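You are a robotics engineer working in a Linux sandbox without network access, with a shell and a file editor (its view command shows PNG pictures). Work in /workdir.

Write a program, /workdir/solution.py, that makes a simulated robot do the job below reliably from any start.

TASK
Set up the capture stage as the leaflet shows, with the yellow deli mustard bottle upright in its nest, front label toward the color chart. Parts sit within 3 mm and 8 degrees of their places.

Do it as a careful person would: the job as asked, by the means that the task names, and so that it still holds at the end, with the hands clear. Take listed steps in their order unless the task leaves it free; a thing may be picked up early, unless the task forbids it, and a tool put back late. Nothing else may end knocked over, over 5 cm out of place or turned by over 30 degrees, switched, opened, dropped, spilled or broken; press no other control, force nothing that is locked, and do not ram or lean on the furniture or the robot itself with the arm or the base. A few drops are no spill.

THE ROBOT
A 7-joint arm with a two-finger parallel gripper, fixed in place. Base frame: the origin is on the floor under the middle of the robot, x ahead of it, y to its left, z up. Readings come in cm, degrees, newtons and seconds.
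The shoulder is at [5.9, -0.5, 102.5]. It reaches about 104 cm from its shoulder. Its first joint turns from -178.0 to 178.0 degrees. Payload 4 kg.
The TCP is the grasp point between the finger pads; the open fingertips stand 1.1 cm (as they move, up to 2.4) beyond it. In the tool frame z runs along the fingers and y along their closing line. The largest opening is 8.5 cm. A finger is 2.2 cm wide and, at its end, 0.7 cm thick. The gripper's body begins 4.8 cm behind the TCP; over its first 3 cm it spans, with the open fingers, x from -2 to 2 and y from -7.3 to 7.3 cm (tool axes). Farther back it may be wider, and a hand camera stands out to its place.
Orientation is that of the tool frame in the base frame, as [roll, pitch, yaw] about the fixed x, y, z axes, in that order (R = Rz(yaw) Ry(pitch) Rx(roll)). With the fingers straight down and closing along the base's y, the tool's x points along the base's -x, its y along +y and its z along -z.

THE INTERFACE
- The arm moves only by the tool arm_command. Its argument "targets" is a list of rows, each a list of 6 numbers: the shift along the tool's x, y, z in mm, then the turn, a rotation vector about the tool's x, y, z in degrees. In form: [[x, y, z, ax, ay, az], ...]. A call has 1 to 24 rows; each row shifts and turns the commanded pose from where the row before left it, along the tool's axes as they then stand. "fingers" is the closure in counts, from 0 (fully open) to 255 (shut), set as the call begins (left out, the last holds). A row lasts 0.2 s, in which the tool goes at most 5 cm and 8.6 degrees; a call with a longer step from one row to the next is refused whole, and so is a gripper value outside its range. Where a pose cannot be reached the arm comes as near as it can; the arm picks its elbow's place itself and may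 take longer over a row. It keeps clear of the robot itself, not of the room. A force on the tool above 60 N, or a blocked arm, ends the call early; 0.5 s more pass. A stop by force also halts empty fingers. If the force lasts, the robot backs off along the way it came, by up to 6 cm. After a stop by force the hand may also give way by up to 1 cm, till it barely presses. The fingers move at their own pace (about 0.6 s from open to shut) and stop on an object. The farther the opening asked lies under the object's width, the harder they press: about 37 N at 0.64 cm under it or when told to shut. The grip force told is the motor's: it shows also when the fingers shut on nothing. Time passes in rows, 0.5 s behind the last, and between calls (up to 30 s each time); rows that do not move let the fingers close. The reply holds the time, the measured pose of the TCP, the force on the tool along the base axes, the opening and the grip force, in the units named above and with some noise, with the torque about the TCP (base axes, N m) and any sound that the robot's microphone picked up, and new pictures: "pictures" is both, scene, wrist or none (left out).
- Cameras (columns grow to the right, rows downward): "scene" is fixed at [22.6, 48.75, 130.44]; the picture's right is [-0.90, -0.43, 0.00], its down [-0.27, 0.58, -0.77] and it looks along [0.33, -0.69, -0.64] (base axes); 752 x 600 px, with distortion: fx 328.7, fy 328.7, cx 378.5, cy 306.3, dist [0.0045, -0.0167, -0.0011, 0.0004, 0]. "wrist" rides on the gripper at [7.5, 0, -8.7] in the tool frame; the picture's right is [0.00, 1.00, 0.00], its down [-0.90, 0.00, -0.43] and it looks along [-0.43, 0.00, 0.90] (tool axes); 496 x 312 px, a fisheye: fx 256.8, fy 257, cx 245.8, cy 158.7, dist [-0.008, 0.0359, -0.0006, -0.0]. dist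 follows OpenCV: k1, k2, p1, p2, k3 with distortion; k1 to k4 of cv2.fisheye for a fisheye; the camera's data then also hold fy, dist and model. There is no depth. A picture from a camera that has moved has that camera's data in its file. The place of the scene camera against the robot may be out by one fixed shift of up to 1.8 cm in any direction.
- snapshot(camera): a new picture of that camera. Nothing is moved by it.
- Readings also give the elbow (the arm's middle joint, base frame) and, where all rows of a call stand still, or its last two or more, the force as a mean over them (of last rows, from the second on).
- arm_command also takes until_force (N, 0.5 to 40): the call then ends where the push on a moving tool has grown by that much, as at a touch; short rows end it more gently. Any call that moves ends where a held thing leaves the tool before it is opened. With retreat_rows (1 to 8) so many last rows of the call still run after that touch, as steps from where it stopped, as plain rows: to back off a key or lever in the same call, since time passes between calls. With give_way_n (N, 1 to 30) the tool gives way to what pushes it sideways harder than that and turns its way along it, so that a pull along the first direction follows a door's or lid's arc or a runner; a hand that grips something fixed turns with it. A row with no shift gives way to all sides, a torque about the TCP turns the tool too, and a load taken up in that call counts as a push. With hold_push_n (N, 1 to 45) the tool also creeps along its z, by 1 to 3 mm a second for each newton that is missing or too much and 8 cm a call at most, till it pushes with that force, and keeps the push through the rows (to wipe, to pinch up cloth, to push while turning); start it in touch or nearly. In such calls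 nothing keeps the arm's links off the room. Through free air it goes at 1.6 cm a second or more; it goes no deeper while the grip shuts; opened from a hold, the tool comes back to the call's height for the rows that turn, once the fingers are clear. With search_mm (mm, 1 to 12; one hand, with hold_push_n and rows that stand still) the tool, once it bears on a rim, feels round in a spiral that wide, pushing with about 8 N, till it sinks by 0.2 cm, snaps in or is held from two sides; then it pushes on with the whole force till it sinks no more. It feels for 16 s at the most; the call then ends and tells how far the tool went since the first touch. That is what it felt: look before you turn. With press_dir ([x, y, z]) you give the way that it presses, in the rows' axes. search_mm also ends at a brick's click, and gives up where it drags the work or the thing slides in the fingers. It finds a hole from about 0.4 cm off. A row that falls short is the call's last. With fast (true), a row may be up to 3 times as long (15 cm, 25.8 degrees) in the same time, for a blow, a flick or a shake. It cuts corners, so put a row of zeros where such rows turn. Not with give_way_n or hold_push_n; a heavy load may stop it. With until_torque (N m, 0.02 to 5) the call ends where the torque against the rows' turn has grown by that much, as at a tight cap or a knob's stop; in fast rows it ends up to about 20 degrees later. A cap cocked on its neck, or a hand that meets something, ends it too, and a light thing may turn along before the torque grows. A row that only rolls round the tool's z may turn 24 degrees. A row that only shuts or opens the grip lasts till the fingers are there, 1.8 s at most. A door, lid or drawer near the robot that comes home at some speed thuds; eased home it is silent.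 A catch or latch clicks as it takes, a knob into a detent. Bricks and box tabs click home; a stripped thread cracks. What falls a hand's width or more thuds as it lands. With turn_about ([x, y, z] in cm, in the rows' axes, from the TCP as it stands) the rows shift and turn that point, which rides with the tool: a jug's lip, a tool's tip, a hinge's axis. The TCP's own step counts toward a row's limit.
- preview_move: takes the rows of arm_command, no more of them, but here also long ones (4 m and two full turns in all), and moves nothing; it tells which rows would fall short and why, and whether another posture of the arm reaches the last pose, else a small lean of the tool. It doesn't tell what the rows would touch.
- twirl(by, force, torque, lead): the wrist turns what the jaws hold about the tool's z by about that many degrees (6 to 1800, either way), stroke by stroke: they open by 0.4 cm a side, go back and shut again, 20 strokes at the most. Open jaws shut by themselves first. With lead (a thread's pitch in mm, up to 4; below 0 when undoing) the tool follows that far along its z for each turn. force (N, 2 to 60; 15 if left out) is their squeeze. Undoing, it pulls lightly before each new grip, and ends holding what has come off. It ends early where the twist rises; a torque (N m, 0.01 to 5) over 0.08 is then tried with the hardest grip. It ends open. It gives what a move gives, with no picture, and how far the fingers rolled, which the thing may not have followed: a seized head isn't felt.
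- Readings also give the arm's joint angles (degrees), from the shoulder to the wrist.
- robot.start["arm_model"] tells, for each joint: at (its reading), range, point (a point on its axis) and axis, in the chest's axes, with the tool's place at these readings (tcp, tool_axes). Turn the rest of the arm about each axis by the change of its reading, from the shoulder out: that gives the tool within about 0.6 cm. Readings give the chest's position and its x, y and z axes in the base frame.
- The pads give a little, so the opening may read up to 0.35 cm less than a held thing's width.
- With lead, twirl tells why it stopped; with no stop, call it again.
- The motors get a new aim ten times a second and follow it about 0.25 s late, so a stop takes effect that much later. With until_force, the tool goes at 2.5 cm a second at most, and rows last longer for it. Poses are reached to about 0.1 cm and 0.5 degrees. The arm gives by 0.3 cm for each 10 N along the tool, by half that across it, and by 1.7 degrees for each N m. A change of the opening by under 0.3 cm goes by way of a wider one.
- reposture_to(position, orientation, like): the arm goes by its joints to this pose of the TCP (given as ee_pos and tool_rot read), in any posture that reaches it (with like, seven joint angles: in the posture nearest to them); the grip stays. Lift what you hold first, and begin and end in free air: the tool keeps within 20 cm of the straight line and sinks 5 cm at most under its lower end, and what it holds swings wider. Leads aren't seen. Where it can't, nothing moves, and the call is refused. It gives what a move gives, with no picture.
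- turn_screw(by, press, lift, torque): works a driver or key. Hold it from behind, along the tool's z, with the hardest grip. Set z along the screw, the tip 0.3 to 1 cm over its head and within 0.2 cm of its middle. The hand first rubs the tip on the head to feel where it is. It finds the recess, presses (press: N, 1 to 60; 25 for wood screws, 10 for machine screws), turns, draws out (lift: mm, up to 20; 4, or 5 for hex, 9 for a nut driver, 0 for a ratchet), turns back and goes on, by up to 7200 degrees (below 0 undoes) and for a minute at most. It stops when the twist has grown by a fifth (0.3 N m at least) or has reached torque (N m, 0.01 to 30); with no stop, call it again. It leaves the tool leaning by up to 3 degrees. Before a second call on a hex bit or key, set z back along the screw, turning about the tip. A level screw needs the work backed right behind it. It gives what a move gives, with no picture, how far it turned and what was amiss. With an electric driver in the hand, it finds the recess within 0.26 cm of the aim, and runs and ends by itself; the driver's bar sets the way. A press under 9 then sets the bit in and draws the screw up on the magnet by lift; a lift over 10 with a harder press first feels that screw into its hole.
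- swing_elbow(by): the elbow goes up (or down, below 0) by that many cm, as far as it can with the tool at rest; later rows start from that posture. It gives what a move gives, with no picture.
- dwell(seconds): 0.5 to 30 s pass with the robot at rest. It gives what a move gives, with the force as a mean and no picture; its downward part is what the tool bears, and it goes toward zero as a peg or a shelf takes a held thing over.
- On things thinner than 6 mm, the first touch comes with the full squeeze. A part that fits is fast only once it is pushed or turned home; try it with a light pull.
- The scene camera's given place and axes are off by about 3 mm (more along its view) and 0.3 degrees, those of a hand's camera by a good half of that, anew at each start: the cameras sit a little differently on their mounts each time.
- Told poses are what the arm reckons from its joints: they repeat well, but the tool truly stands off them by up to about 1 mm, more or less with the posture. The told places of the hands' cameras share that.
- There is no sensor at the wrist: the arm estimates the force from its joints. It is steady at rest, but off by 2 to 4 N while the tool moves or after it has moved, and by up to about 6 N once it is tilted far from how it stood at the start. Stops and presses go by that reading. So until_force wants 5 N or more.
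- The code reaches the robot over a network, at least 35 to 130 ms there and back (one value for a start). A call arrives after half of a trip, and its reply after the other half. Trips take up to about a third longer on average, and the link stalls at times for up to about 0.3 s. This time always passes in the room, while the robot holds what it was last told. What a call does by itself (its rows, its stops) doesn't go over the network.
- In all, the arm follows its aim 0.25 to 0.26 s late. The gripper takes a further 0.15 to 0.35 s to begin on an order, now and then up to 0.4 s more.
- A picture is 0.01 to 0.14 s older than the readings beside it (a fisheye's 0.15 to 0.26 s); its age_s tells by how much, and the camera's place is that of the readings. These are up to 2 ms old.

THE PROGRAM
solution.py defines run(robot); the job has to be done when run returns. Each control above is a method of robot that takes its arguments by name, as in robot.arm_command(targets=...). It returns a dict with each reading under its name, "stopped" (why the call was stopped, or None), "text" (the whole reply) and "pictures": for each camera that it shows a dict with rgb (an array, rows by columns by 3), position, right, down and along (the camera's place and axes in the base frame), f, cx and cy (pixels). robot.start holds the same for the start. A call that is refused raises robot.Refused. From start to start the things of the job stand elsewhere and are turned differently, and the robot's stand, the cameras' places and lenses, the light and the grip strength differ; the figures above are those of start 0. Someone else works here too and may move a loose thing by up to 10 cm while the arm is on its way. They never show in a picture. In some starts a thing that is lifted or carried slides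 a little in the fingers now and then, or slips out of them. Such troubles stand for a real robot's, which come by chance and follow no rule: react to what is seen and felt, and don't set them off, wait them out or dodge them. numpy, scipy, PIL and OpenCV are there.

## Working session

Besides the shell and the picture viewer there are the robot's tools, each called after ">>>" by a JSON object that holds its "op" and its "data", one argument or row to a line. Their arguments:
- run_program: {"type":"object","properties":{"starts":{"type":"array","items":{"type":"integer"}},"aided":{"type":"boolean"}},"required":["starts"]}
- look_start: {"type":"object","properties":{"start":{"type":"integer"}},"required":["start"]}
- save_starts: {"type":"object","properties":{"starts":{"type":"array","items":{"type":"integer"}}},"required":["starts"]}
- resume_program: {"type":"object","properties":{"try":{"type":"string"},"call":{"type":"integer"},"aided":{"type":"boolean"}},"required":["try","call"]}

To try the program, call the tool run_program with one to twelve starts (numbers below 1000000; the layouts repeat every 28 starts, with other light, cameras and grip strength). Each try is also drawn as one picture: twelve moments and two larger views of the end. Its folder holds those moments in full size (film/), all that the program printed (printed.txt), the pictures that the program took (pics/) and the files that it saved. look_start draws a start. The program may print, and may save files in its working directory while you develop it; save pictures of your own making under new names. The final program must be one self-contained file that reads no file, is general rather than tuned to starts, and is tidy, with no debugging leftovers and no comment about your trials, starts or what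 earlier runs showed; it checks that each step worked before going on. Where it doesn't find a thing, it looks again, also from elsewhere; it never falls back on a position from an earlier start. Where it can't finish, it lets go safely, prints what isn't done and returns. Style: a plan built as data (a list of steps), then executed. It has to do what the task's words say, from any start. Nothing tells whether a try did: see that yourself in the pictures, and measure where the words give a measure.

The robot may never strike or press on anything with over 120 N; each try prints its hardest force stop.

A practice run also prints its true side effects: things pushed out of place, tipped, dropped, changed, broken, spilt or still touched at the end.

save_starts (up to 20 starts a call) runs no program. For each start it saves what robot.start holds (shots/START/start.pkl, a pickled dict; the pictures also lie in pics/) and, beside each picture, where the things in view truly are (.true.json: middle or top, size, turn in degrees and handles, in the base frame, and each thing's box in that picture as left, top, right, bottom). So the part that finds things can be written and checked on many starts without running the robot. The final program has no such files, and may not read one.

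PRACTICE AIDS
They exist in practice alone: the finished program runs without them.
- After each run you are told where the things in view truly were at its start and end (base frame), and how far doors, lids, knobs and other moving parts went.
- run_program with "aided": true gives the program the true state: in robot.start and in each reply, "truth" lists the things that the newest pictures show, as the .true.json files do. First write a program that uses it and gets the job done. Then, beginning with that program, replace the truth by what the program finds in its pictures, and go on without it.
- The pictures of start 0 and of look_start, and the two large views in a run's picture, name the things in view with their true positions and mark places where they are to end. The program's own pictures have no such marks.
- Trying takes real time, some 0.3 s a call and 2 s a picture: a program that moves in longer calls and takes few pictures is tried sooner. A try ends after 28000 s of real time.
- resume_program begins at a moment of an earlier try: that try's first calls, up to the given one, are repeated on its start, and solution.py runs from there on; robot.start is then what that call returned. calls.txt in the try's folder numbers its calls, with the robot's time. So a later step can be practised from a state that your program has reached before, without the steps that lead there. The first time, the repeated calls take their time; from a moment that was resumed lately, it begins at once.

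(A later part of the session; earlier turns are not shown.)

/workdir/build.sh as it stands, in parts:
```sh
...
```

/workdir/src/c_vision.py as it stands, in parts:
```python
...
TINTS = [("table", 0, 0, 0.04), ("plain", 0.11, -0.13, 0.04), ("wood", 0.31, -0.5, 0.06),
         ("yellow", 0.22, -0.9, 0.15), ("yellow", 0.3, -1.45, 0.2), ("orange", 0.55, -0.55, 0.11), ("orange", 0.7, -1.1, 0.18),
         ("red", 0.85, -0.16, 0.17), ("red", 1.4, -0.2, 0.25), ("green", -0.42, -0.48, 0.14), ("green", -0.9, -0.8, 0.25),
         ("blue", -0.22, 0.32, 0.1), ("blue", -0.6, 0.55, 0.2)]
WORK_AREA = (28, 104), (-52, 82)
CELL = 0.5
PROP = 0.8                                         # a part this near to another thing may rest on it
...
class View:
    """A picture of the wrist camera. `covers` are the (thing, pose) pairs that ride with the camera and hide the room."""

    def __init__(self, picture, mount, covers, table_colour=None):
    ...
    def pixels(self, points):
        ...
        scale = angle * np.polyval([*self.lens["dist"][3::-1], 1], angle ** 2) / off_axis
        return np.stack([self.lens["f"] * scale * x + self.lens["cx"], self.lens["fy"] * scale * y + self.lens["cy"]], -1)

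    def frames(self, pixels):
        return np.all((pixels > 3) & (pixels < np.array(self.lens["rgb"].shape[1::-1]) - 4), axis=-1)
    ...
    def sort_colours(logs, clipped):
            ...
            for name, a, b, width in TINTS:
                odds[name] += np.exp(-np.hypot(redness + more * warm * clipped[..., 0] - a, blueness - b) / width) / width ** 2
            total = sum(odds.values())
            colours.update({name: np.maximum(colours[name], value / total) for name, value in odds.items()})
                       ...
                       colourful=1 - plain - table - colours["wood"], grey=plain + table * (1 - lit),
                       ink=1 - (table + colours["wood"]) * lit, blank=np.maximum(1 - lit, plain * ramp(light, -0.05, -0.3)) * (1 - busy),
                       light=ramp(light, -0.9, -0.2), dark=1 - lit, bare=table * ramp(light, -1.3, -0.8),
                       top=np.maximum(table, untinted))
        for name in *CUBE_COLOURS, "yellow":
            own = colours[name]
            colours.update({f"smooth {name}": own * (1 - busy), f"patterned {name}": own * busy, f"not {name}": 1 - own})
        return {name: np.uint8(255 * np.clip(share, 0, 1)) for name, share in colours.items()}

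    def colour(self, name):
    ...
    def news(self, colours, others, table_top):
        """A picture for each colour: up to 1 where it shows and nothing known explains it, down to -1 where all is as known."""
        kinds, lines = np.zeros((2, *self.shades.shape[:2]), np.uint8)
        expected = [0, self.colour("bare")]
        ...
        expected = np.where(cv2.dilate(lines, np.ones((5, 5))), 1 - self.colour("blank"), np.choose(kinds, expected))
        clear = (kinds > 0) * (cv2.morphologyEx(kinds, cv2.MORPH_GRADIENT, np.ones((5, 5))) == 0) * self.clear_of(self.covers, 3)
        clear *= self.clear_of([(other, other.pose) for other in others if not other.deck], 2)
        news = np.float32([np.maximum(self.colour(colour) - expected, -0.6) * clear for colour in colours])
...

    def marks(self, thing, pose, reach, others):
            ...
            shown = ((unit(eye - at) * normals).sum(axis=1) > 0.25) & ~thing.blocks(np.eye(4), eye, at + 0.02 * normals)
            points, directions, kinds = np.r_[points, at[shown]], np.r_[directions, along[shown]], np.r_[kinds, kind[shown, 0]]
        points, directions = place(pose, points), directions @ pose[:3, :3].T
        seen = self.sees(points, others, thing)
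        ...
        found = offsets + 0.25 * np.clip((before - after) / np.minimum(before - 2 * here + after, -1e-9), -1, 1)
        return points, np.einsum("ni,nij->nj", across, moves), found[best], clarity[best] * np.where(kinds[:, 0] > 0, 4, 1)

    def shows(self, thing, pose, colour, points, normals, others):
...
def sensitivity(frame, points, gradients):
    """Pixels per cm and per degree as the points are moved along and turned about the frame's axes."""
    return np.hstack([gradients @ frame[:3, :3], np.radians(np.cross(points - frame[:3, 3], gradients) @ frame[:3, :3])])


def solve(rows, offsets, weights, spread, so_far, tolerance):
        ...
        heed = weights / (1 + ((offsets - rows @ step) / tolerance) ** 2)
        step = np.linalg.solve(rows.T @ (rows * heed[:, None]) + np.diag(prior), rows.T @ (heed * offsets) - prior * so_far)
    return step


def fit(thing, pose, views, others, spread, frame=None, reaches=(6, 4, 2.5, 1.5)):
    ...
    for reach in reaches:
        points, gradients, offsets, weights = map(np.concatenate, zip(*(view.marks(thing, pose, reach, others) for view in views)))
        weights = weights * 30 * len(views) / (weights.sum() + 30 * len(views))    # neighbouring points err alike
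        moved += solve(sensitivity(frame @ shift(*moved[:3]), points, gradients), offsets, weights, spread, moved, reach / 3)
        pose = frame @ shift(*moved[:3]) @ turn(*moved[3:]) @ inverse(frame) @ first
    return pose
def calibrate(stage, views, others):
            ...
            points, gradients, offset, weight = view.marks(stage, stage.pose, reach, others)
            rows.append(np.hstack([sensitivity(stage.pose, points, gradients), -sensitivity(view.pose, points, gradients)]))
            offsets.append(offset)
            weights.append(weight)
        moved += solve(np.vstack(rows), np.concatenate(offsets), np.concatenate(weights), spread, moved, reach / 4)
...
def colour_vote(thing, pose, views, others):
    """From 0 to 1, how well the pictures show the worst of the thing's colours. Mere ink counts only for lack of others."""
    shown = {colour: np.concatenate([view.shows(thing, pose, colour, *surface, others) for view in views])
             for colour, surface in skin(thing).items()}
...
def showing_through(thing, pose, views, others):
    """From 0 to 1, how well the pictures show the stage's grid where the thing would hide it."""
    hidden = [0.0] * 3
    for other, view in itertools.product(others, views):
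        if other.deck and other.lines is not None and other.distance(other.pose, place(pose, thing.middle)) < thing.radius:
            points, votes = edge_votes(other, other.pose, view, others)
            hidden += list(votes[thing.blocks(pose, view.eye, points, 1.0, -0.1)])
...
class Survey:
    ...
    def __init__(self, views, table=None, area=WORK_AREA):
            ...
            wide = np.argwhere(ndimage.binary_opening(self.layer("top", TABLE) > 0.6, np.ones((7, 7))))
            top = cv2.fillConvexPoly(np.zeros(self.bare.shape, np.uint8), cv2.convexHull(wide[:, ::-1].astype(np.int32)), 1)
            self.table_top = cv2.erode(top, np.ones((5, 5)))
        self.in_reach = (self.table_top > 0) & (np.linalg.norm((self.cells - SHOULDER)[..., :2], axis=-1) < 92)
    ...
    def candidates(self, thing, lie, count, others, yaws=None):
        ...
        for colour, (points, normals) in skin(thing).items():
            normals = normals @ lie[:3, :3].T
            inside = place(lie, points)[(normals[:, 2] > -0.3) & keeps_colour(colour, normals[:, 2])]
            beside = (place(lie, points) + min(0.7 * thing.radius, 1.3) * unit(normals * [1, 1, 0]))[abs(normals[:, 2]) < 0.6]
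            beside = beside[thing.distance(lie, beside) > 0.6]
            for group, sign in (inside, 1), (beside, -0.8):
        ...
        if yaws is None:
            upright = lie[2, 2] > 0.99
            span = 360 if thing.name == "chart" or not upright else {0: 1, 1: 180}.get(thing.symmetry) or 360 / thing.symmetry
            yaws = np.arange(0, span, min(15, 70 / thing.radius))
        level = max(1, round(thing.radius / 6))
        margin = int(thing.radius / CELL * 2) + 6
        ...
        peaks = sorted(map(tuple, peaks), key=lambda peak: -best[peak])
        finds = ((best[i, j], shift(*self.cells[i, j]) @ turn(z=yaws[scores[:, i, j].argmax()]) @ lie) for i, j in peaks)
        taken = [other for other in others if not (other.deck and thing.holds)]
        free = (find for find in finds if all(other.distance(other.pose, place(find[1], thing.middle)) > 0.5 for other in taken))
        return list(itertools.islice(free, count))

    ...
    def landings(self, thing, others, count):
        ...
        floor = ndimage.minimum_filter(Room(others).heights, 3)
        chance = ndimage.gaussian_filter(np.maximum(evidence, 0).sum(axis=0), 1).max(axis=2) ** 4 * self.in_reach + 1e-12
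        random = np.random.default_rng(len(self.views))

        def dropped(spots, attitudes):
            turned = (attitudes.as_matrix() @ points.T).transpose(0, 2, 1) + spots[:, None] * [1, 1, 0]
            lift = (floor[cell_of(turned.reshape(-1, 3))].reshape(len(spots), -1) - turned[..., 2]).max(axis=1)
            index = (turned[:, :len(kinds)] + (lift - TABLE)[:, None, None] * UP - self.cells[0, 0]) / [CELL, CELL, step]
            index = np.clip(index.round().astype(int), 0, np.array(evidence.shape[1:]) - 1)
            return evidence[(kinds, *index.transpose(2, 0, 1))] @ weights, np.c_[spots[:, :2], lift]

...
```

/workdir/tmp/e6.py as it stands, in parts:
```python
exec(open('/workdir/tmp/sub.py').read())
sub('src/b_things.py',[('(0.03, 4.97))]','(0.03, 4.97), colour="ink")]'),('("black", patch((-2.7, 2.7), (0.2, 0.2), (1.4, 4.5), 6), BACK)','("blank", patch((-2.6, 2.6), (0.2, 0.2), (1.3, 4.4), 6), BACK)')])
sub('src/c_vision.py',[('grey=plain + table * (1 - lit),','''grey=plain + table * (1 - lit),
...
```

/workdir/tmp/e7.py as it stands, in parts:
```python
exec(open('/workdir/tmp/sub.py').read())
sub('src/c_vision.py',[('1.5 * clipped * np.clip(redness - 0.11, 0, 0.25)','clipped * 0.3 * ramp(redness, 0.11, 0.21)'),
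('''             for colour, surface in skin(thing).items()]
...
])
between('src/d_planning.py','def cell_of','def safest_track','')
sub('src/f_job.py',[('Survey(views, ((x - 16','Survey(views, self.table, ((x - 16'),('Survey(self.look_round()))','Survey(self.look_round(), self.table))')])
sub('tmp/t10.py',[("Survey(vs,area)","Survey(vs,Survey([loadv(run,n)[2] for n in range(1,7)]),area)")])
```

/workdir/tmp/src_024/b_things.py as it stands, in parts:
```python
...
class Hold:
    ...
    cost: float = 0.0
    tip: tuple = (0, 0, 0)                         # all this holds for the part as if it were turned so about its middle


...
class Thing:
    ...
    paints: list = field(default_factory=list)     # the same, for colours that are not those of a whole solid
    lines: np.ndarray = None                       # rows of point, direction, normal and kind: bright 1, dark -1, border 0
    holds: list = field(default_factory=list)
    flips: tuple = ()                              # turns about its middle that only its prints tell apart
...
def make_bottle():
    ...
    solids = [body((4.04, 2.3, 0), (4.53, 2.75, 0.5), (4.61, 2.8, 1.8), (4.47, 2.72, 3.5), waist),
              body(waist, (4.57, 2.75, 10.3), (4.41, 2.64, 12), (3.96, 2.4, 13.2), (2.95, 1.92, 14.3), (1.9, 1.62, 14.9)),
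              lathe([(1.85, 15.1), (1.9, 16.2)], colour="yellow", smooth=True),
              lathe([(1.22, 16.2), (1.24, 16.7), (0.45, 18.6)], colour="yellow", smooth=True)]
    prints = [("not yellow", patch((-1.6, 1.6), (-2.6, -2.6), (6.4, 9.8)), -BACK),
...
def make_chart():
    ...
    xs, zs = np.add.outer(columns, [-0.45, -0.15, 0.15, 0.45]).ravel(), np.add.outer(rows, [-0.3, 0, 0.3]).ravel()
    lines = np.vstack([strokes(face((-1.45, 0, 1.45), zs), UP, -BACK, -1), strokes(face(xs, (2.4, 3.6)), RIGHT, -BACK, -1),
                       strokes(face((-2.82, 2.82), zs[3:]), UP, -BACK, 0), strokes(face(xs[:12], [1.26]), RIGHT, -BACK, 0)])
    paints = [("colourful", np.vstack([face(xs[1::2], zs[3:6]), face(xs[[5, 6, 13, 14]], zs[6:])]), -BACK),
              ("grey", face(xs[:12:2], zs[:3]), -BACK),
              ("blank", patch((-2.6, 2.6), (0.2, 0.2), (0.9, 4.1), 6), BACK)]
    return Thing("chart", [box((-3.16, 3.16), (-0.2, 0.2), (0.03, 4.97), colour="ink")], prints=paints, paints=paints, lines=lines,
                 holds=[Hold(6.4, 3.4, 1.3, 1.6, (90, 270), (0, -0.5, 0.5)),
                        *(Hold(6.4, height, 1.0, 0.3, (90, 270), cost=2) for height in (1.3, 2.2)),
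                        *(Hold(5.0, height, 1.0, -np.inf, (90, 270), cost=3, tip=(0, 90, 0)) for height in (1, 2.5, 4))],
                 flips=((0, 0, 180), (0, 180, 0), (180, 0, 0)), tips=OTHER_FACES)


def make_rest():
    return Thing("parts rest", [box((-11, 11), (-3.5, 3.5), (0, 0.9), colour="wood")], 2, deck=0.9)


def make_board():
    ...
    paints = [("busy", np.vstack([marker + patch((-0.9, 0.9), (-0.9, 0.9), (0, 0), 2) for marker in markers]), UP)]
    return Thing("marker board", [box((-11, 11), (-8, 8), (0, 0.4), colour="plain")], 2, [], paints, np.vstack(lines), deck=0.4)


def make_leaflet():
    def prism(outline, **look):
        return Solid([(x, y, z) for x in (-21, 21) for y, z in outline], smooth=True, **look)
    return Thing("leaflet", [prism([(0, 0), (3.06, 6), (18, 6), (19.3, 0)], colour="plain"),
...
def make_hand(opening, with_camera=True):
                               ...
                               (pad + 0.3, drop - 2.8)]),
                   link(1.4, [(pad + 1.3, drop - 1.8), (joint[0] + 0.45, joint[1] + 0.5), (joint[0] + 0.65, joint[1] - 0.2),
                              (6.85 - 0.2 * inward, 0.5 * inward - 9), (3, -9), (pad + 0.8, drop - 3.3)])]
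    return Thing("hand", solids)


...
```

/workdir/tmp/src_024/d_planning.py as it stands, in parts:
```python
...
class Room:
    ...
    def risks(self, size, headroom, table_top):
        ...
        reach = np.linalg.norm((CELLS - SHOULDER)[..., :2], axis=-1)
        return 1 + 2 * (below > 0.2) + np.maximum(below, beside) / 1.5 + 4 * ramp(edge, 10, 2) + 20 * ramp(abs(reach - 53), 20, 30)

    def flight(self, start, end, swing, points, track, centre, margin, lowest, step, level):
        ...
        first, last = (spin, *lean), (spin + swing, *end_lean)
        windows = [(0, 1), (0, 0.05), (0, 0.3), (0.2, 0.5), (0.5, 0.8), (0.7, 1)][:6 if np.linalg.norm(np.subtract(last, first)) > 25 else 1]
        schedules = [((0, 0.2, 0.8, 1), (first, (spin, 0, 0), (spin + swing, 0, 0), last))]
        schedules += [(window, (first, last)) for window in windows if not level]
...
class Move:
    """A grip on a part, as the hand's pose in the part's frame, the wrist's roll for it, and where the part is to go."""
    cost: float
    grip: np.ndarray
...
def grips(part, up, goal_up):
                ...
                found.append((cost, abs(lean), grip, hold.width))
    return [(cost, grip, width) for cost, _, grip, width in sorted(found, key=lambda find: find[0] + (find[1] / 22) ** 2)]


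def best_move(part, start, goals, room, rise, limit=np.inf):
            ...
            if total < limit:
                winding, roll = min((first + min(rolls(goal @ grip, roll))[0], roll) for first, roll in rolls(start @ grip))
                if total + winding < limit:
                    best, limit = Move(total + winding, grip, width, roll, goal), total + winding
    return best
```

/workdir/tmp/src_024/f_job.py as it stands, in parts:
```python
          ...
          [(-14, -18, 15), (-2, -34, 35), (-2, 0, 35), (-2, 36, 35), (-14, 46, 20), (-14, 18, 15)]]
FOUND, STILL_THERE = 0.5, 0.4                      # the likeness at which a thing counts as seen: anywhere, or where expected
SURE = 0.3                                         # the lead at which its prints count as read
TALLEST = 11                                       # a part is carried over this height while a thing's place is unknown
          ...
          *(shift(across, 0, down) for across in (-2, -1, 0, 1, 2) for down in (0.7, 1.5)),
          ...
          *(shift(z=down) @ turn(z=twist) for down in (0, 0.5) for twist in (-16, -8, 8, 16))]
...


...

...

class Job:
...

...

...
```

```bash
cd /workdir && cp -r src tmp/src_027 && cat tmp/sub.py && cat > tmp/wrap1.py <<'EOF'
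exec(open('tmp/sub.py').read())
sub('src/b_things.py', [
('''    tip: tuple = (0, 0, 0)                         # all this holds for the part as if it were turned so about its middle
''','''    tip: tuple = (0, 0, 0)                         # the part is taken as turned so about its middle
'''),
('''    lines: np.ndarray = None                       # rows of point, direction, normal and kind: bright 1, dark -1, border 0
''','''    lines: np.ndarray = None                       # rows of point, direction, normal, kind (light 1, dark -1, border 0)
'''),
('''              body(waist, (4.57, 2.75, 10.3), (4.41, 2.64, 12), (3.96, 2.4, 13.2), (2.95, 1.92, 14.3), (1.9, 1.62, 14.9)),
''','''              body(waist, (4.57, 2.75, 10.3), (4.41, 2.64, 12), (3.96, 2.4, 13.2), (2.95, 1.92, 14.3),
                   (1.9, 1.62, 14.9)),
'''),
('''    lines = np.vstack([strokes(face((-1.45, 0, 1.45), zs), UP, -BACK, -1), strokes(face(xs, (2.4, 3.6)), RIGHT, -BACK, -1),
                       strokes(face((-2.82, 2.82), zs[3:]), UP, -BACK, 0), strokes(face(xs[:12], [1.26]), RIGHT, -BACK, 0)])
''','''    lines = np.vstack([strokes(face((-1.45, 0, 1.45), zs), UP, -BACK, -1),
                       strokes(face(xs, (2.4, 3.6)), RIGHT, -BACK, -1),
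                       strokes(face((-2.82, 2.82), zs[3:]), UP, -BACK, 0),
                       strokes(face(xs[:12], [1.26]), RIGHT, -BACK, 0)])
'''),
('''    return Thing("chart", [box((-3.16, 3.16), (-0.2, 0.2), (0.03, 4.97), colour="ink")], prints=paints, paints=paints, lines=lines,
                 holds=[Hold(6.4, 3.4, 1.3, 1.6, (90, 270), (0, -0.5, 0.5)),
                        *(Hold(6.4, height, 1.0, 0.3, (90, 270), cost=2) for height in (1.3, 2.2)),
                        *(Hold(5.0, height, 1.0, -np.inf, (90, 270), cost=3, tip=(0, 90, 0)) for height in (1, 2.5, 4))],
                 flips=((0, 0, 180), (0, 180, 0), (180, 0, 0)), tips=OTHER_FACES)
''','''    holds = [Hold(6.4, 3.4, 1.3, 1.6, (90, 270), (0, -0.5, 0.5)),
             *(Hold(6.4, height, 1.0, 0.3, (90, 270), cost=2) for height in (1.3, 2.2)),
             *(Hold(5.0, height, 1.0, -np.inf, (90, 270), cost=3, tip=(0, 90, 0)) for height in (1, 2.5, 4))]
    card = box((-3.16, 3.16), (-0.2, 0.2), (0.03, 4.97), colour="ink")
    return Thing("chart", [card], prints=paints, paints=paints, lines=lines, holds=holds,
                 flips=((0, 0, 180), (0, 180, 0), (180, 0, 0)), tips=OTHER_FACES)
'''),
('''    return Thing("marker board", [box((-11, 11), (-8, 8), (0, 0.4), colour="plain")], 2, [], paints, np.vstack(lines), deck=0.4)
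''','''    board = box((-11, 11), (-8, 8), (0, 0.4), colour="plain")
    return Thing("marker board", [board], 2, paints=paints, lines=np.vstack(lines), deck=0.4)
'''),
('''                   link(1.4, [(pad + 1.3, drop - 1.8), (joint[0] + 0.45, joint[1] + 0.5), (joint[0] + 0.65, joint[1] - 0.2),
                              (6.85 - 0.2 * inward, 0.5 * inward - 9), (3, -9), (pad + 0.8, drop - 3.3)])]
''','''                   link(1.4, [(pad + 1.3, drop - 1.8), (joint[0] + 0.45, joint[1] + 0.5),
                              (joint[0] + 0.65, joint[1] - 0.2), (6.85 - 0.2 * inward, 0.5 * inward - 9), (3, -9),
                              (pad + 0.8, drop - 3.3)])]
'''),
('''def make_leaflet():
''','''def make_leaflet():
    """The leaflet on its stand."""
'''),
('''def make_rest():
''','''def make_rest():
    """The wooden strip in whose slots the chart, and at times a ball, is kept."""
'''),
])
sub('src/c_vision.py', [
('''         ("yellow", 0.22, -0.9, 0.15), ("yellow", 0.3, -1.45, 0.2), ("orange", 0.55, -0.55, 0.11), ("orange", 0.7, -1.1, 0.18),
         ("red", 0.85, -0.16, 0.17), ("red", 1.4, -0.2, 0.25), ("green", -0.42, -0.48, 0.14), ("green", -0.9, -0.8, 0.25),
''','''         ("yellow", 0.22, -0.9, 0.15), ("yellow", 0.3, -1.45, 0.2),
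         ("orange", 0.55, -0.55, 0.11), ("orange", 0.7, -1.1, 0.18),
         ("red", 0.85, -0.16, 0.17), ("red", 1.4, -0.2, 0.25),
         ("green", -0.42, -0.48, 0.14), ("green", -0.9, -0.8, 0.25),
'''),
('''    """A picture of the wrist camera. `covers` are the (thing, pose) pairs that ride with the camera and hide the room."""
''','''    """A picture of the wrist camera. `covers` are the (thing, pose) pairs that ride with it and hide the room."""
'''),
('''        return np.stack([self.lens["f"] * scale * x + self.lens["cx"], self.lens["fy"] * scale * y + self.lens["cy"]], -1)
''','''        return np.stack([self.lens["f"] * scale * x + self.lens["cx"],
                         self.lens["fy"] * scale * y + self.lens["cy"]], axis=-1)
'''),
('''                odds[name] += np.exp(-np.hypot(redness + more * warm * clipped[..., 0] - a, blueness - b) / width) / width ** 2
''','''                apart = np.hypot(redness + more * warm * clipped[..., 0] - a, blueness - b)
                odds[name] += np.exp(-apart / width) / width ** 2
'''),
('''                       ink=1 - (table + colours["wood"]) * lit, blank=np.maximum(1 - lit, plain * ramp(light, -0.05, -0.3)) * (1 - busy),
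''','''                       ink=1 - (table + colours["wood"]) * lit,
                       blank=np.maximum(1 - lit, plain * ramp(light, -0.05, -0.3)) * (1 - busy),
'''),
('''            colours.update({f"smooth {name}": own * (1 - busy), f"patterned {name}": own * busy, f"not {name}": 1 - own})
''','''            colours.update({f"smooth {name}": own * (1 - busy), f"patterned {name}": own * busy,
                            f"not {name}": 1 - own})
'''),
('''        """A picture for each colour: up to 1 where it shows and nothing known explains it, down to -1 where all is as known."""
''','''        """A picture for each colour: above zero where nothing known explains it, below where all is as known."""
'''),
('''        clear = (kinds > 0) * (cv2.morphologyEx(kinds, cv2.MORPH_GRADIENT, np.ones((5, 5))) == 0) * self.clear_of(self.covers, 3)
''','''        inside = (kinds > 0) * (cv2.morphologyEx(kinds, cv2.MORPH_GRADIENT, np.ones((5, 5))) == 0)
        clear = inside * self.clear_of(self.covers, 3)
'''),
('''            points, directions, kinds = np.r_[points, at[shown]], np.r_[directions, along[shown]], np.r_[kinds, kind[shown, 0]]
''','''            points, directions = np.r_[points, at[shown]], np.r_[directions, along[shown]]
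            kinds = np.r_[kinds, kind[shown, 0]]
'''),
('''        return points, np.einsum("ni,nij->nj", across, moves), found[best], clarity[best] * np.where(kinds[:, 0] > 0, 4, 1)
''','''        weights = clarity[best] * np.where(kinds[:, 0] > 0, 4, 1)
        return points, np.einsum("ni,nij->nj", across, moves), found[best], weights
'''),
('''    return np.hstack([gradients @ frame[:3, :3], np.radians(np.cross(points - frame[:3, 3], gradients) @ frame[:3, :3])])
''','''    levers = np.cross(points - frame[:3, 3], gradients)
    return np.hstack([gradients @ frame[:3, :3], np.radians(levers @ frame[:3, :3])])
'''),
('''        step = np.linalg.solve(rows.T @ (rows * heed[:, None]) + np.diag(prior), rows.T @ (heed * offsets) - prior * so_far)
''','''        step = np.linalg.solve(rows.T @ (rows * heed[:, None]) + np.diag(prior),
                               rows.T @ (heed * offsets) - prior * so_far)
'''),
('''        points, gradients, offsets, weights = map(np.concatenate, zip(*(view.marks(thing, pose, reach, others) for view in views)))
''','''        marks = [view.marks(thing, pose, reach, others) for view in views]
        points, gradients, offsets, weights = map(np.concatenate, zip(*marks))
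'''),
('''        moved += solve(sensitivity(frame @ shift(*moved[:3]), points, gradients), offsets, weights, spread, moved, reach / 3)
''','''        rows = sensitivity(frame @ shift(*moved[:3]), points, gradients)
        moved += solve(rows, offsets, weights, spread, moved, reach / 3)
'''),
('''            rows.append(np.hstack([sensitivity(stage.pose, points, gradients), -sensitivity(view.pose, points, gradients)]))
''','''            rows.append(np.hstack([sensitivity(stage.pose, points, gradients),
                                   -sensitivity(view.pose, points, gradients)]))
'''),
('''    """From 0 to 1, how well the pictures show the worst of the thing's colours. Mere ink counts only for lack of others."""
''','''    """From 0 to 1, how well the pictures show the worst of the thing's colours; mere ink only for lack of others."""
'''),
('''    hidden = [0.0] * 3
    for other, view in itertools.product(others, views):
        if other.deck and other.lines is not None and other.distance(other.pose, place(pose, thing.middle)) < thing.radius:
''','''    hidden, middle = [0.0] * 3, place(pose, thing.middle)
    for other, view in itertools.product(others, views):
        if other.deck and other.lines is not None and other.distance(other.pose, middle) < thing.radius:
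'''),
('''            top = cv2.fillConvexPoly(np.zeros(self.bare.shape, np.uint8), cv2.convexHull(wide[:, ::-1].astype(np.int32)), 1)
''','''            hull = cv2.convexHull(wide[:, ::-1].astype(np.int32))
            top = cv2.fillConvexPoly(np.zeros(self.bare.shape, np.uint8), hull, 1)
'''),
('''            normals = normals @ lie[:3, :3].T
            inside = place(lie, points)[(normals[:, 2] > -0.3) & keeps_colour(colour, normals[:, 2])]
            beside = (place(lie, points) + min(0.7 * thing.radius, 1.3) * unit(normals * [1, 1, 0]))[abs(normals[:, 2]) < 0.6]
''','''            points, normals = place(lie, points), normals @ lie[:3, :3].T
            inside = points[(normals[:, 2] > -0.3) & keeps_colour(colour, normals[:, 2])]
            beside = (points + min(0.7 * thing.radius, 1.3) * unit(normals * [1, 1, 0]))[abs(normals[:, 2]) < 0.6]
'''),
('''            upright = lie[2, 2] > 0.99
            span = 360 if thing.name == "chart" or not upright else {0: 1, 1: 180}.get(thing.symmetry) or 360 / thing.symmetry
            yaws = np.arange(0, span, min(15, 70 / thing.radius))
''','''            repeats = {0: 360, 1: 2}.get(thing.symmetry, thing.symmetry)
            span = 360 / repeats if lie[2, 2] > 0.99 and thing.name != "chart" else 360
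            yaws = np.arange(0, span, min(15, 70 / thing.radius))
'''),
('''        finds = ((best[i, j], shift(*self.cells[i, j]) @ turn(z=yaws[scores[:, i, j].argmax()]) @ lie) for i, j in peaks)
''','''        finds = ((best[i, j], shift(*self.cells[i, j]) @ turn(z=yaws[scores[:, i, j].argmax()]) @ lie)
                 for i, j in peaks)
'''),
('''        free = (find for find in finds if all(other.distance(other.pose, place(find[1], thing.middle)) > 0.5 for other in taken))
''','''        free = ((score, pose) for score, pose in finds
                if all(other.distance(other.pose, place(pose, thing.middle)) > 0.5 for other in taken))
'''),
('''        chance = ndimage.gaussian_filter(np.maximum(evidence, 0).sum(axis=0), 1).max(axis=2) ** 4 * self.in_reach + 1e-12
''','''        strongest = ndimage.gaussian_filter(np.maximum(evidence, 0).sum(axis=0), 1).max(axis=2)
        chance = strongest ** 4 * self.in_reach + 1e-12
'''),
('''            index = (turned[:, :len(kinds)] + (lift - TABLE)[:, None, None] * UP - self.cells[0, 0]) / [CELL, CELL, step]
            index = np.clip(index.round().astype(int), 0, np.array(evidence.shape[1:]) - 1)
''','''            lying = turned[:, :len(kinds)] + (lift - TABLE)[:, None, None] * UP - self.cells[0, 0]
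            index = np.clip((lying / [CELL, CELL, step]).round().astype(int), 0, np.array(evidence.shape[1:]) - 1)
'''),
('''        def dropped(spots, attitudes):
''','''        def dropped(spots, attitudes):
            """The scores of the thing when let down at the spots in these attitudes, and where its middle ends."""
'''),
])
sub('src/d_planning.py', [
('''        return 1 + 2 * (below > 0.2) + np.maximum(below, beside) / 1.5 + 4 * ramp(edge, 10, 2) + 20 * ramp(abs(reach - 53), 20, 30)
''','''        return (1 + 2 * (below > 0.2) + np.maximum(below, beside) / 1.5 + 4 * ramp(edge, 10, 2)
                + 20 * ramp(abs(reach - 53), 20, 30))
'''),
('''        windows = [(0, 1), (0, 0.05), (0, 0.3), (0.2, 0.5), (0.5, 0.8), (0.7, 1)][:6 if np.linalg.norm(np.subtract(last, first)) > 25 else 1]
''','''        windows = [(0, 1)]
        if np.linalg.norm(np.subtract(last, first)) > 25:
            windows += [(0, 0.05), (0, 0.3), (0.2, 0.5), (0.5, 0.8), (0.7, 1)]
'''),
('''    """A grip on a part, as the hand's pose in the part's frame, the wrist's roll for it, and where the part is to go."""
''','''    """A grip (the hand's pose in the part's frame), the wrist's roll for it, and where the part is to go."""
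'''),
('''    return [(cost, grip, width) for cost, _, grip, width in sorted(found, key=lambda find: find[0] + (find[1] / 22) ** 2)]
''','''    found.sort(key=lambda find: find[0] + (find[1] / 22) ** 2)
    return [(cost, grip, width) for cost, _, grip, width in found]
'''),
('''                winding, roll = min((first + min(rolls(goal @ grip, roll))[0], roll) for first, roll in rolls(start @ grip))
''','''                winding, roll = min((first + min(rolls(goal @ grip, roll))[0], roll)
                                    for first, roll in rolls(start @ grip))
'''),
])
sub('src/f_job.py', [
('''FOUND, STILL_THERE = 0.5, 0.4                      # the likeness at which a thing counts as seen: anywhere, or where expected
''','''FOUND, STILL_THERE = 0.5, 0.4                      # the likeness at which a thing is seen: anywhere, or where expected
'''),
('''          *(shift(side * across, 0, 1) @ turn(y=side * swing) for side in (-1, 1) for across in (1, 2) for swing in (-40, -20, 20, 40)),
''','''          *(shift(side * across, 0, 1) @ turn(y=side * swing)
            for side in (-1, 1) for across in (1, 2) for swing in (-40, -20, 20, 40)),
'''),
('''ROLLS = [shift(z=down) @ turn(sway, swing) for down in (0.3, 1.2) for sway in (-24, -16, -8, 8, 16, 24) for swing in range(-24, 25, 12)]
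NUDGES = [(0, 0), (0, 0), *((radius * np.cos(angle), radius * np.sin(angle))
                            for radius, first in ((0.18, 0), (0.33, 0.5)) for angle in first + np.arange(6) * np.pi / 3)]
''','''ROLLS = [shift(z=down) @ turn(sway, swing)
         for down in (0.3, 1.2) for sway in (-24, -16, -8, 8, 16, 24) for swing in range(-24, 25, 12)]
# level shifts with which a part is offered to its place, one after the other, till it goes in
NUDGES = [(0, 0), (0, 0),
          *((radius * np.cos(angle), radius * np.sin(angle))
            for radius, first in ((0.18, 0), (0.33, 0.5)) for angle in first + np.arange(6) * np.pi / 3)]
'''),
('''class Job:
    def __init__(self, robot):
''','''class Job:
    """What is known of the things, and the ways to look at them and to move them."""

    def __init__(self, robot):
'''),
('''        self.troubles = Trouble, robot.Refused
''','''        # a picture that makes no sense can also make the reckoning fail; that too calls for another look
        self.troubles = Trouble, robot.Refused, ValueError, IndexError, cv2.error
'''),
('''        load, centre = (place(inverse(self.grip), own) for own in (spread_points(self.held.solids, 0.8), self.held.middle))
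''','''        load = place(inverse(self.grip), spread_points(self.held.solids, 0.8))
        centre = place(inverse(self.grip), self.held.middle)
'''),
('''        """A look at the points, past the things that may screen them: along one of the directions, and unlike earlier views."""
''','''        """A look at the points past what may screen them: along one of the directions, and unlike earlier views."""
'''),
('''        for spin, lean, aside, farther in itertools.product(range(0, 360, 20), (-25, -15, 0, 12, 25, 40), (0, -25, 25), (1, 1.35)):
''','''        ways = itertools.product(range(0, 360, 20), (-25, -15, 0, 12, 25, 40), (0, -25, 25), (1, 1.35))
        for spin, lean, aside, farther in ways:
'''),
('''                cost += min(rolls(pose, self.arm.roll))[0] / 2 - 6 * max((ray @ direction for direction in directions), default=0)
''','''                in_line = max((ray @ direction for direction in directions), default=0)
                cost += min(rolls(pose, self.arm.roll))[0] / 2 - 6 * in_line
'''),
('''        for spin, height in (95, 23), (-95, 23):
            views.append(self.look_from(hand_pose((*middle - 4 * unit(middle), TABLE + height), heading(middle) + spin, (0, 5))))
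''','''        above = *(middle - 4 * unit(middle)), TABLE + 23
        views += [self.look_from(hand_pose(above, heading(middle) + spin, (0, 5))) for spin in (95, -95)]
'''),
('''            self.move_stage(max((pose @ turn(z=angle) for angle in QUARTERS), key=lambda pose: pose[:3, 0] @ stage.pose[:3, 0]))
''','''            quarters = (pose @ turn(z=angle) for angle in QUARTERS)
            self.move_stage(max(quarters, key=lambda pose: pose[:3, 0] @ stage.pose[:3, 0]))
'''),
('''        """Looks at the part from more sides till it is clear which way it faces, or else leaves that till it is placed."""
''','''        """Looks at the part from more sides till it is clear which way it faces; else that is seen once it is placed."""
'''.replace("Looks at the part from more sides till it is clear which way it faces; else that is seen once it is placed.","Looks from more sides till it is clear which way the part faces, or leaves that till it is placed.")),
('''            slid, swung = np.linalg.norm((inverse(pads) @ pose @ inverse(before) @ pads)[:3, 3]), gap(part, pose, before)[1]
''','''            slid = np.linalg.norm((inverse(pads) @ pose @ inverse(before) @ pads)[:3, 3])
            swung = gap(part, pose, before)[1]
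'''),
('''            for slide in SLIDES + ROLLS * (not part.symmetry):
                attempt(pads @ slide @ inverse(pads) @ hand @ inverse(self.first_grip), 1, 1, 6, (10, 7, 4, 2.5, 1.5), 0.52)
''','''            as_taken = inverse(pads) @ hand @ inverse(self.first_grip)
            for slide in SLIDES + ROLLS * (not part.symmetry):
                attempt(pads @ slide @ as_taken, 1, 1, 6, (10, 7, 4, 2.5, 1.5), 0.52)
'''),
('''        others = self.others(part)
        pose = fit(part, goal, views, others, np.array([0.5, 0.5, 0.01, 0, 0, 5 if part.symmetry else 0]), reaches=(5, 3, 2, 1.5))
''','''        others, play = self.others(part), np.array([0.5, 0.5, 0.01, 0, 0, 5 if part.symmetry else 0])
        pose = fit(part, goal, views, others, play, reaches=(5, 3, 2, 1.5))
'''),
('''        return apart < 0.3 and turned < 7 and is_read(part.prints, lead) and likeness(part, pose, views, others) > STILL_THERE
''','''        return (apart < 0.3 and turned < 7 and is_read(part.prints, lead)
                and likeness(part, pose, views, others) > STILL_THERE)
'''),
('''        cost = (8 * ramp(room - size, 12, 2) + 8 * ramp(np.linalg.norm(cells - avoid, axis=1), 32, 15) + 6 * ramp(edge, 14, 4)
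                + ((np.linalg.norm((cells - SHOULDER)[:, :2], axis=1) - 53) / 8) ** 2
''','''        cost = (8 * ramp(room - size, 12, 2) + 8 * ramp(np.linalg.norm(cells - avoid, axis=1), 32, 15)
                + 6 * ramp(edge, 14, 4) + ((np.linalg.norm((cells - SHOULDER)[:, :2], axis=1) - 53) / 8) ** 2
'''),
('''                    limit = cost_of(best)
                    move = best_move(part, part.pose, [pose], room, APPROACH, limit)
                    onward = move and best_move(part, pose, goals or poses_at(spot, [lie]), room, APPROACH, limit - move.cost)
''','''                    limit, ends = cost_of(best), goals or poses_at(spot, [lie])
                    move = best_move(part, part.pose, [pose], room, APPROACH, limit)
                    onward = move and best_move(part, pose, ends, room, APPROACH, limit - move.cost)
'''),
('''        """The first move that takes the step's part toward its place, were some things not there, and if it is the last."""
''','''        """The part's first move toward its place, were some things not there, and whether that is also its last."""
'''),
('''        """Repeats the action till it is done. After trouble it first frees the hand, finds what fell and looks about."""
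''','''        """Repeats the action till it is done. After trouble it frees the hand, finds what fell and looks about."""
'''),
])
EOF
python3 tmp/wrap1.py && awk 'length>120{print FILENAME":"FNR":"$0}' src/*.py; ./build.sh && echo built; cat tmp/t26.py | head -40; cat tmp/mem.py | head -40
```

```text
def sub(f,pairs):
    f='/workdir/'+f; s=open(f).read()
    for a,b in pairs:
        assert s.count(a)==1,(f,a,s.count(a))
        s=s.replace(a,b)
    open(f,'w').write(s)
def between(f,a,b,new):
    f='/workdir/'+f; s=open(f).read(); i=s.index(a); j=s.index(b,i) if b else len(s)
    open(f,'w').write(s[:i]+new+s[j:])
built
# the first survey, replayed
exec(open('tmp/ov.py').read().split("if __name__")[0])
import os,resource
np.set_printoptions(suppress=True,precision=1,linewidth=200)
runs=sorted(sum((glob.glob(f'runs/{r}*') for r in sys.argv[3:]),[]))[int(sys.argv[1])::int(sys.argv[2])]
for f in runs:
    run=f.split('/')[1]; L=[loadv(run,n) for n in range(1,7)]; vs=[View(l[0]['pic'],UNCALIBRATED,l[2].covers) for l in L]; J=Job(R); T={}
    for l in L: T.update(l[0]['truth'])
    t0=time.time(); J.search(J.stage,Survey(vs[:1])); J.table=Survey(vs); out=[]
    for t in J.things.values():
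        J.search(t,J.table)
        if t.pose is None: out.append(f'{t.name} NONE'); continue
        lk=likeness(t,t.pose,vs,J.others(t))
        if t.name in T:
            e=np.linalg.norm((place(t.pose,t.middle)-T[t.name]['centre'])[:2]); per=360/max(t.symmetry,1); ey=abs((heading(t.pose[:,0])-T[t.name]['yaw']+per/2)%per-per/2) if t.symmetry else 0
            if t.name=='leaflet': out.append(f'leaflet {lk:.2f} e{e:.1f}')
            elif e>.6 or ey>8 or lk<.55: out.append(f'{t.name} {lk:.2f} e{e:.1f} y{ey:.0f} lead {t.lead:.2f}')
    print(run,out,f'{time.time()-t0:.0f}s',resource.getrusage(0).ru_maxrss//1024,'MB',flush=True)
import resource,sys
exec(open('tmp/ov.py').read().split("if __name__")[0]); m('import')
run='024_start77'
J=Job(R); m('job')
L=[pickle.load(open(f'runs/{run}/v{n}.pkl','rb')) for n in range(1,7)]
vs=[]
for d in L: vs.append(View(d['pic'],UNCALIBRATED,[(make_hand(8.5,False),d['pose'])])); m('view')
J.search(J.stage,Survey(vs[:1])); J.table=Survey(vs); m('survey')
for t in J.things.values(): J.search(t,J.table); m(t.name)
print(len(J.table.layers))
J.mount=np.eye(4); J.things['chart'].pose=None; J.search(J.things['chart'],J.table); m('chart again')
for k in 'bottle','nest','mirror ball': J.table.landings(J.things[k],J.others(J.things[k]),10); m(k+' landings')
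```

```bash
cd /workdir && (python3 tmp/mem.py | tail -8; python3 tmp/t26.py 0 4 024) 2>&1 | tail -20
```

```text
riser 199 MB 186 8.3
matt ball 199 MB 186 8.6
mirror ball 237 MB 203 16.8
57
chart again 285 MB 222 32.4
bottle landings 285 MB 223 33.0
nest landings 285 MB 223 33.7
mirror ball landings 285 MB 209 34.6
024_start64 [] 14s 276 MB
024_start78 ['leaflet 0.81 e0.5', 'chart 0.48 e0.1 y180 lead 0.00'] 12s 376 MB
```

```bash
cd /workdir && (timeout 500 python3 tmp/t24.py bottle 024_start6 2>&1 | tail -8); grep -n -i -E "truth|open\(|pickle|\.pkl|start [0-9]|run 0|debug" solution.py
```

```text
                       quantiles=q,
    ...<2 lines>...
                       out=out,
                       weights=wgt)
    slices_having_nans = np.isnan(arr[-1, ...])
                                  ~~~^^^^^^^^^
IndexError: index -1 is out of bounds for axis 0 with size 0
1244:    def open(self, opening):
1419:            self.arm.open(8.5)
1652:        self.arm.open(min(self.arm.opening, move.width + PICK_GAP))
1655:            self.arm.open(move.width + PICK_GAP)
1683:        self.arm.open(opening)
```

```bash
cd /workdir && cat tmp/t24.py; timeout 500 python3 tmp/t24.py bottle 024_start6 2>&1 | head -30
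```

```text
# in-hand measurement on logged looks of balls: as run
exec(open('tmp/t9.py').read().split("cases=[]")[0])
cases=[]
for f in sorted(sum((glob.glob(f'runs/{r}_start*/') for r in sys.argv[2:]),[])):
    n=1
    while os.path.exists(f+f'v{n}.pkl'):
        d=pickle.load(open(f+f'v{n}.pkl','rb'))
        if d['held'] and sys.argv[1] in d['held'] and d['held'] in d['truth']: cases.append((f.split('/')[1],n))
        n+=1
def first(run,n):
    while True:
        d=pickle.load(open(f'runs/{run}/v{n}.pkl','rb')); p=pickle.load(open(f'runs/{run}/v{n-1}.pkl','rb'))
        if not p['held']: return d['grip']
        n-=1
E=[]
for run,n in cases:
    d,J,v=loadv(run,n); t=J.held; T=d['truth'][t.name]
    class A: pose=d['pose']
    J.arm=A; J.grip=d['grip']; J.first_grip=first(run,n); J.first_grip=J.grip if np.allclose(J.grip,J.first_grip) else J.first_grip; t0=time.time(); b=t.pose
    try: J.measure_grip(v)
    except Trouble: print(run,n,t.name,'TROUBLE',T['tilt'],place(b,t.middle)-T['centre']); continue
    q=A.pose@inverse(J.grip); e=place(q,t.middle)-T['centre']; tl=angle_between(q[:3,2],UP); dt=time.time()-t0
    E.append((np.linalg.norm(e),abs(tl-T['tilt']),dt))
    if np.linalg.norm(e)>.28 or abs(tl-T['tilt'])>2 or gap(t,q,b)[1]>3: print(run,n,t.name,e,f"tilt {tl:.1f}/{T['tilt']} moved",np.array(gap(t,q,b)),f'{dt:.1f}s')
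E=np.array(E); print(len(E),np.median(E,0),np.percentile(E,90,0),E[:,2].mean())
numpy/_core/fromnumeric.py:3860: RuntimeWarning: Mean of empty slice.
  return _methods._mean(a, axis=axis, dtype=dtype,
numpy/_core/_methods.py:144: RuntimeWarning: invalid value encountered in scalar divide
  ret = ret.dtype.type(ret / rcount)
Traceback (most recent call last):
  File "/workdir/tmp/t24.py", line 25, in <module>
    E=np.array(E); print(len(E),np.median(E,0),np.percentile(E,90,0),E[:,2].mean())
                                               ~~~~~~~~~~~~~^^^^^^^^
IndexError: index -1 is out of bounds for axis 0 with size 0
```

```bash
cd /workdir && timeout 550 python3 tmp/t24.py bottle 024 2>&1 | tail -8; ./build.sh; tail -12 solution.py; cp solution.py tmp/solution_028.py
```

```text
024_start66 50 bottle [-0.13  0.07  0.18] tilt 3.0/3 moved [0.32 3.41] 1.2s
024_start66 51 bottle [ 0.11 -0.09  0.13] tilt 10.3/10 moved [ 1.27 10.57] 1.3s
24 [0.1  0.23 0.05] [0.18 0.39 0.07] 0.14794504642486572
                return


def run(robot):
    job = Job(robot)
    for action in functools.partial(job.carry_out, PLAN), job.empty_hand, job.rise:
        try:
            action()
        except job.troubles as trouble:
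            print(trouble)
    left = [step.part for step in PLAN if job.things[step.part] not in job.seated]
    print(f"Not done: {', '.join(left)}." if left else "The stage is set up.")
```

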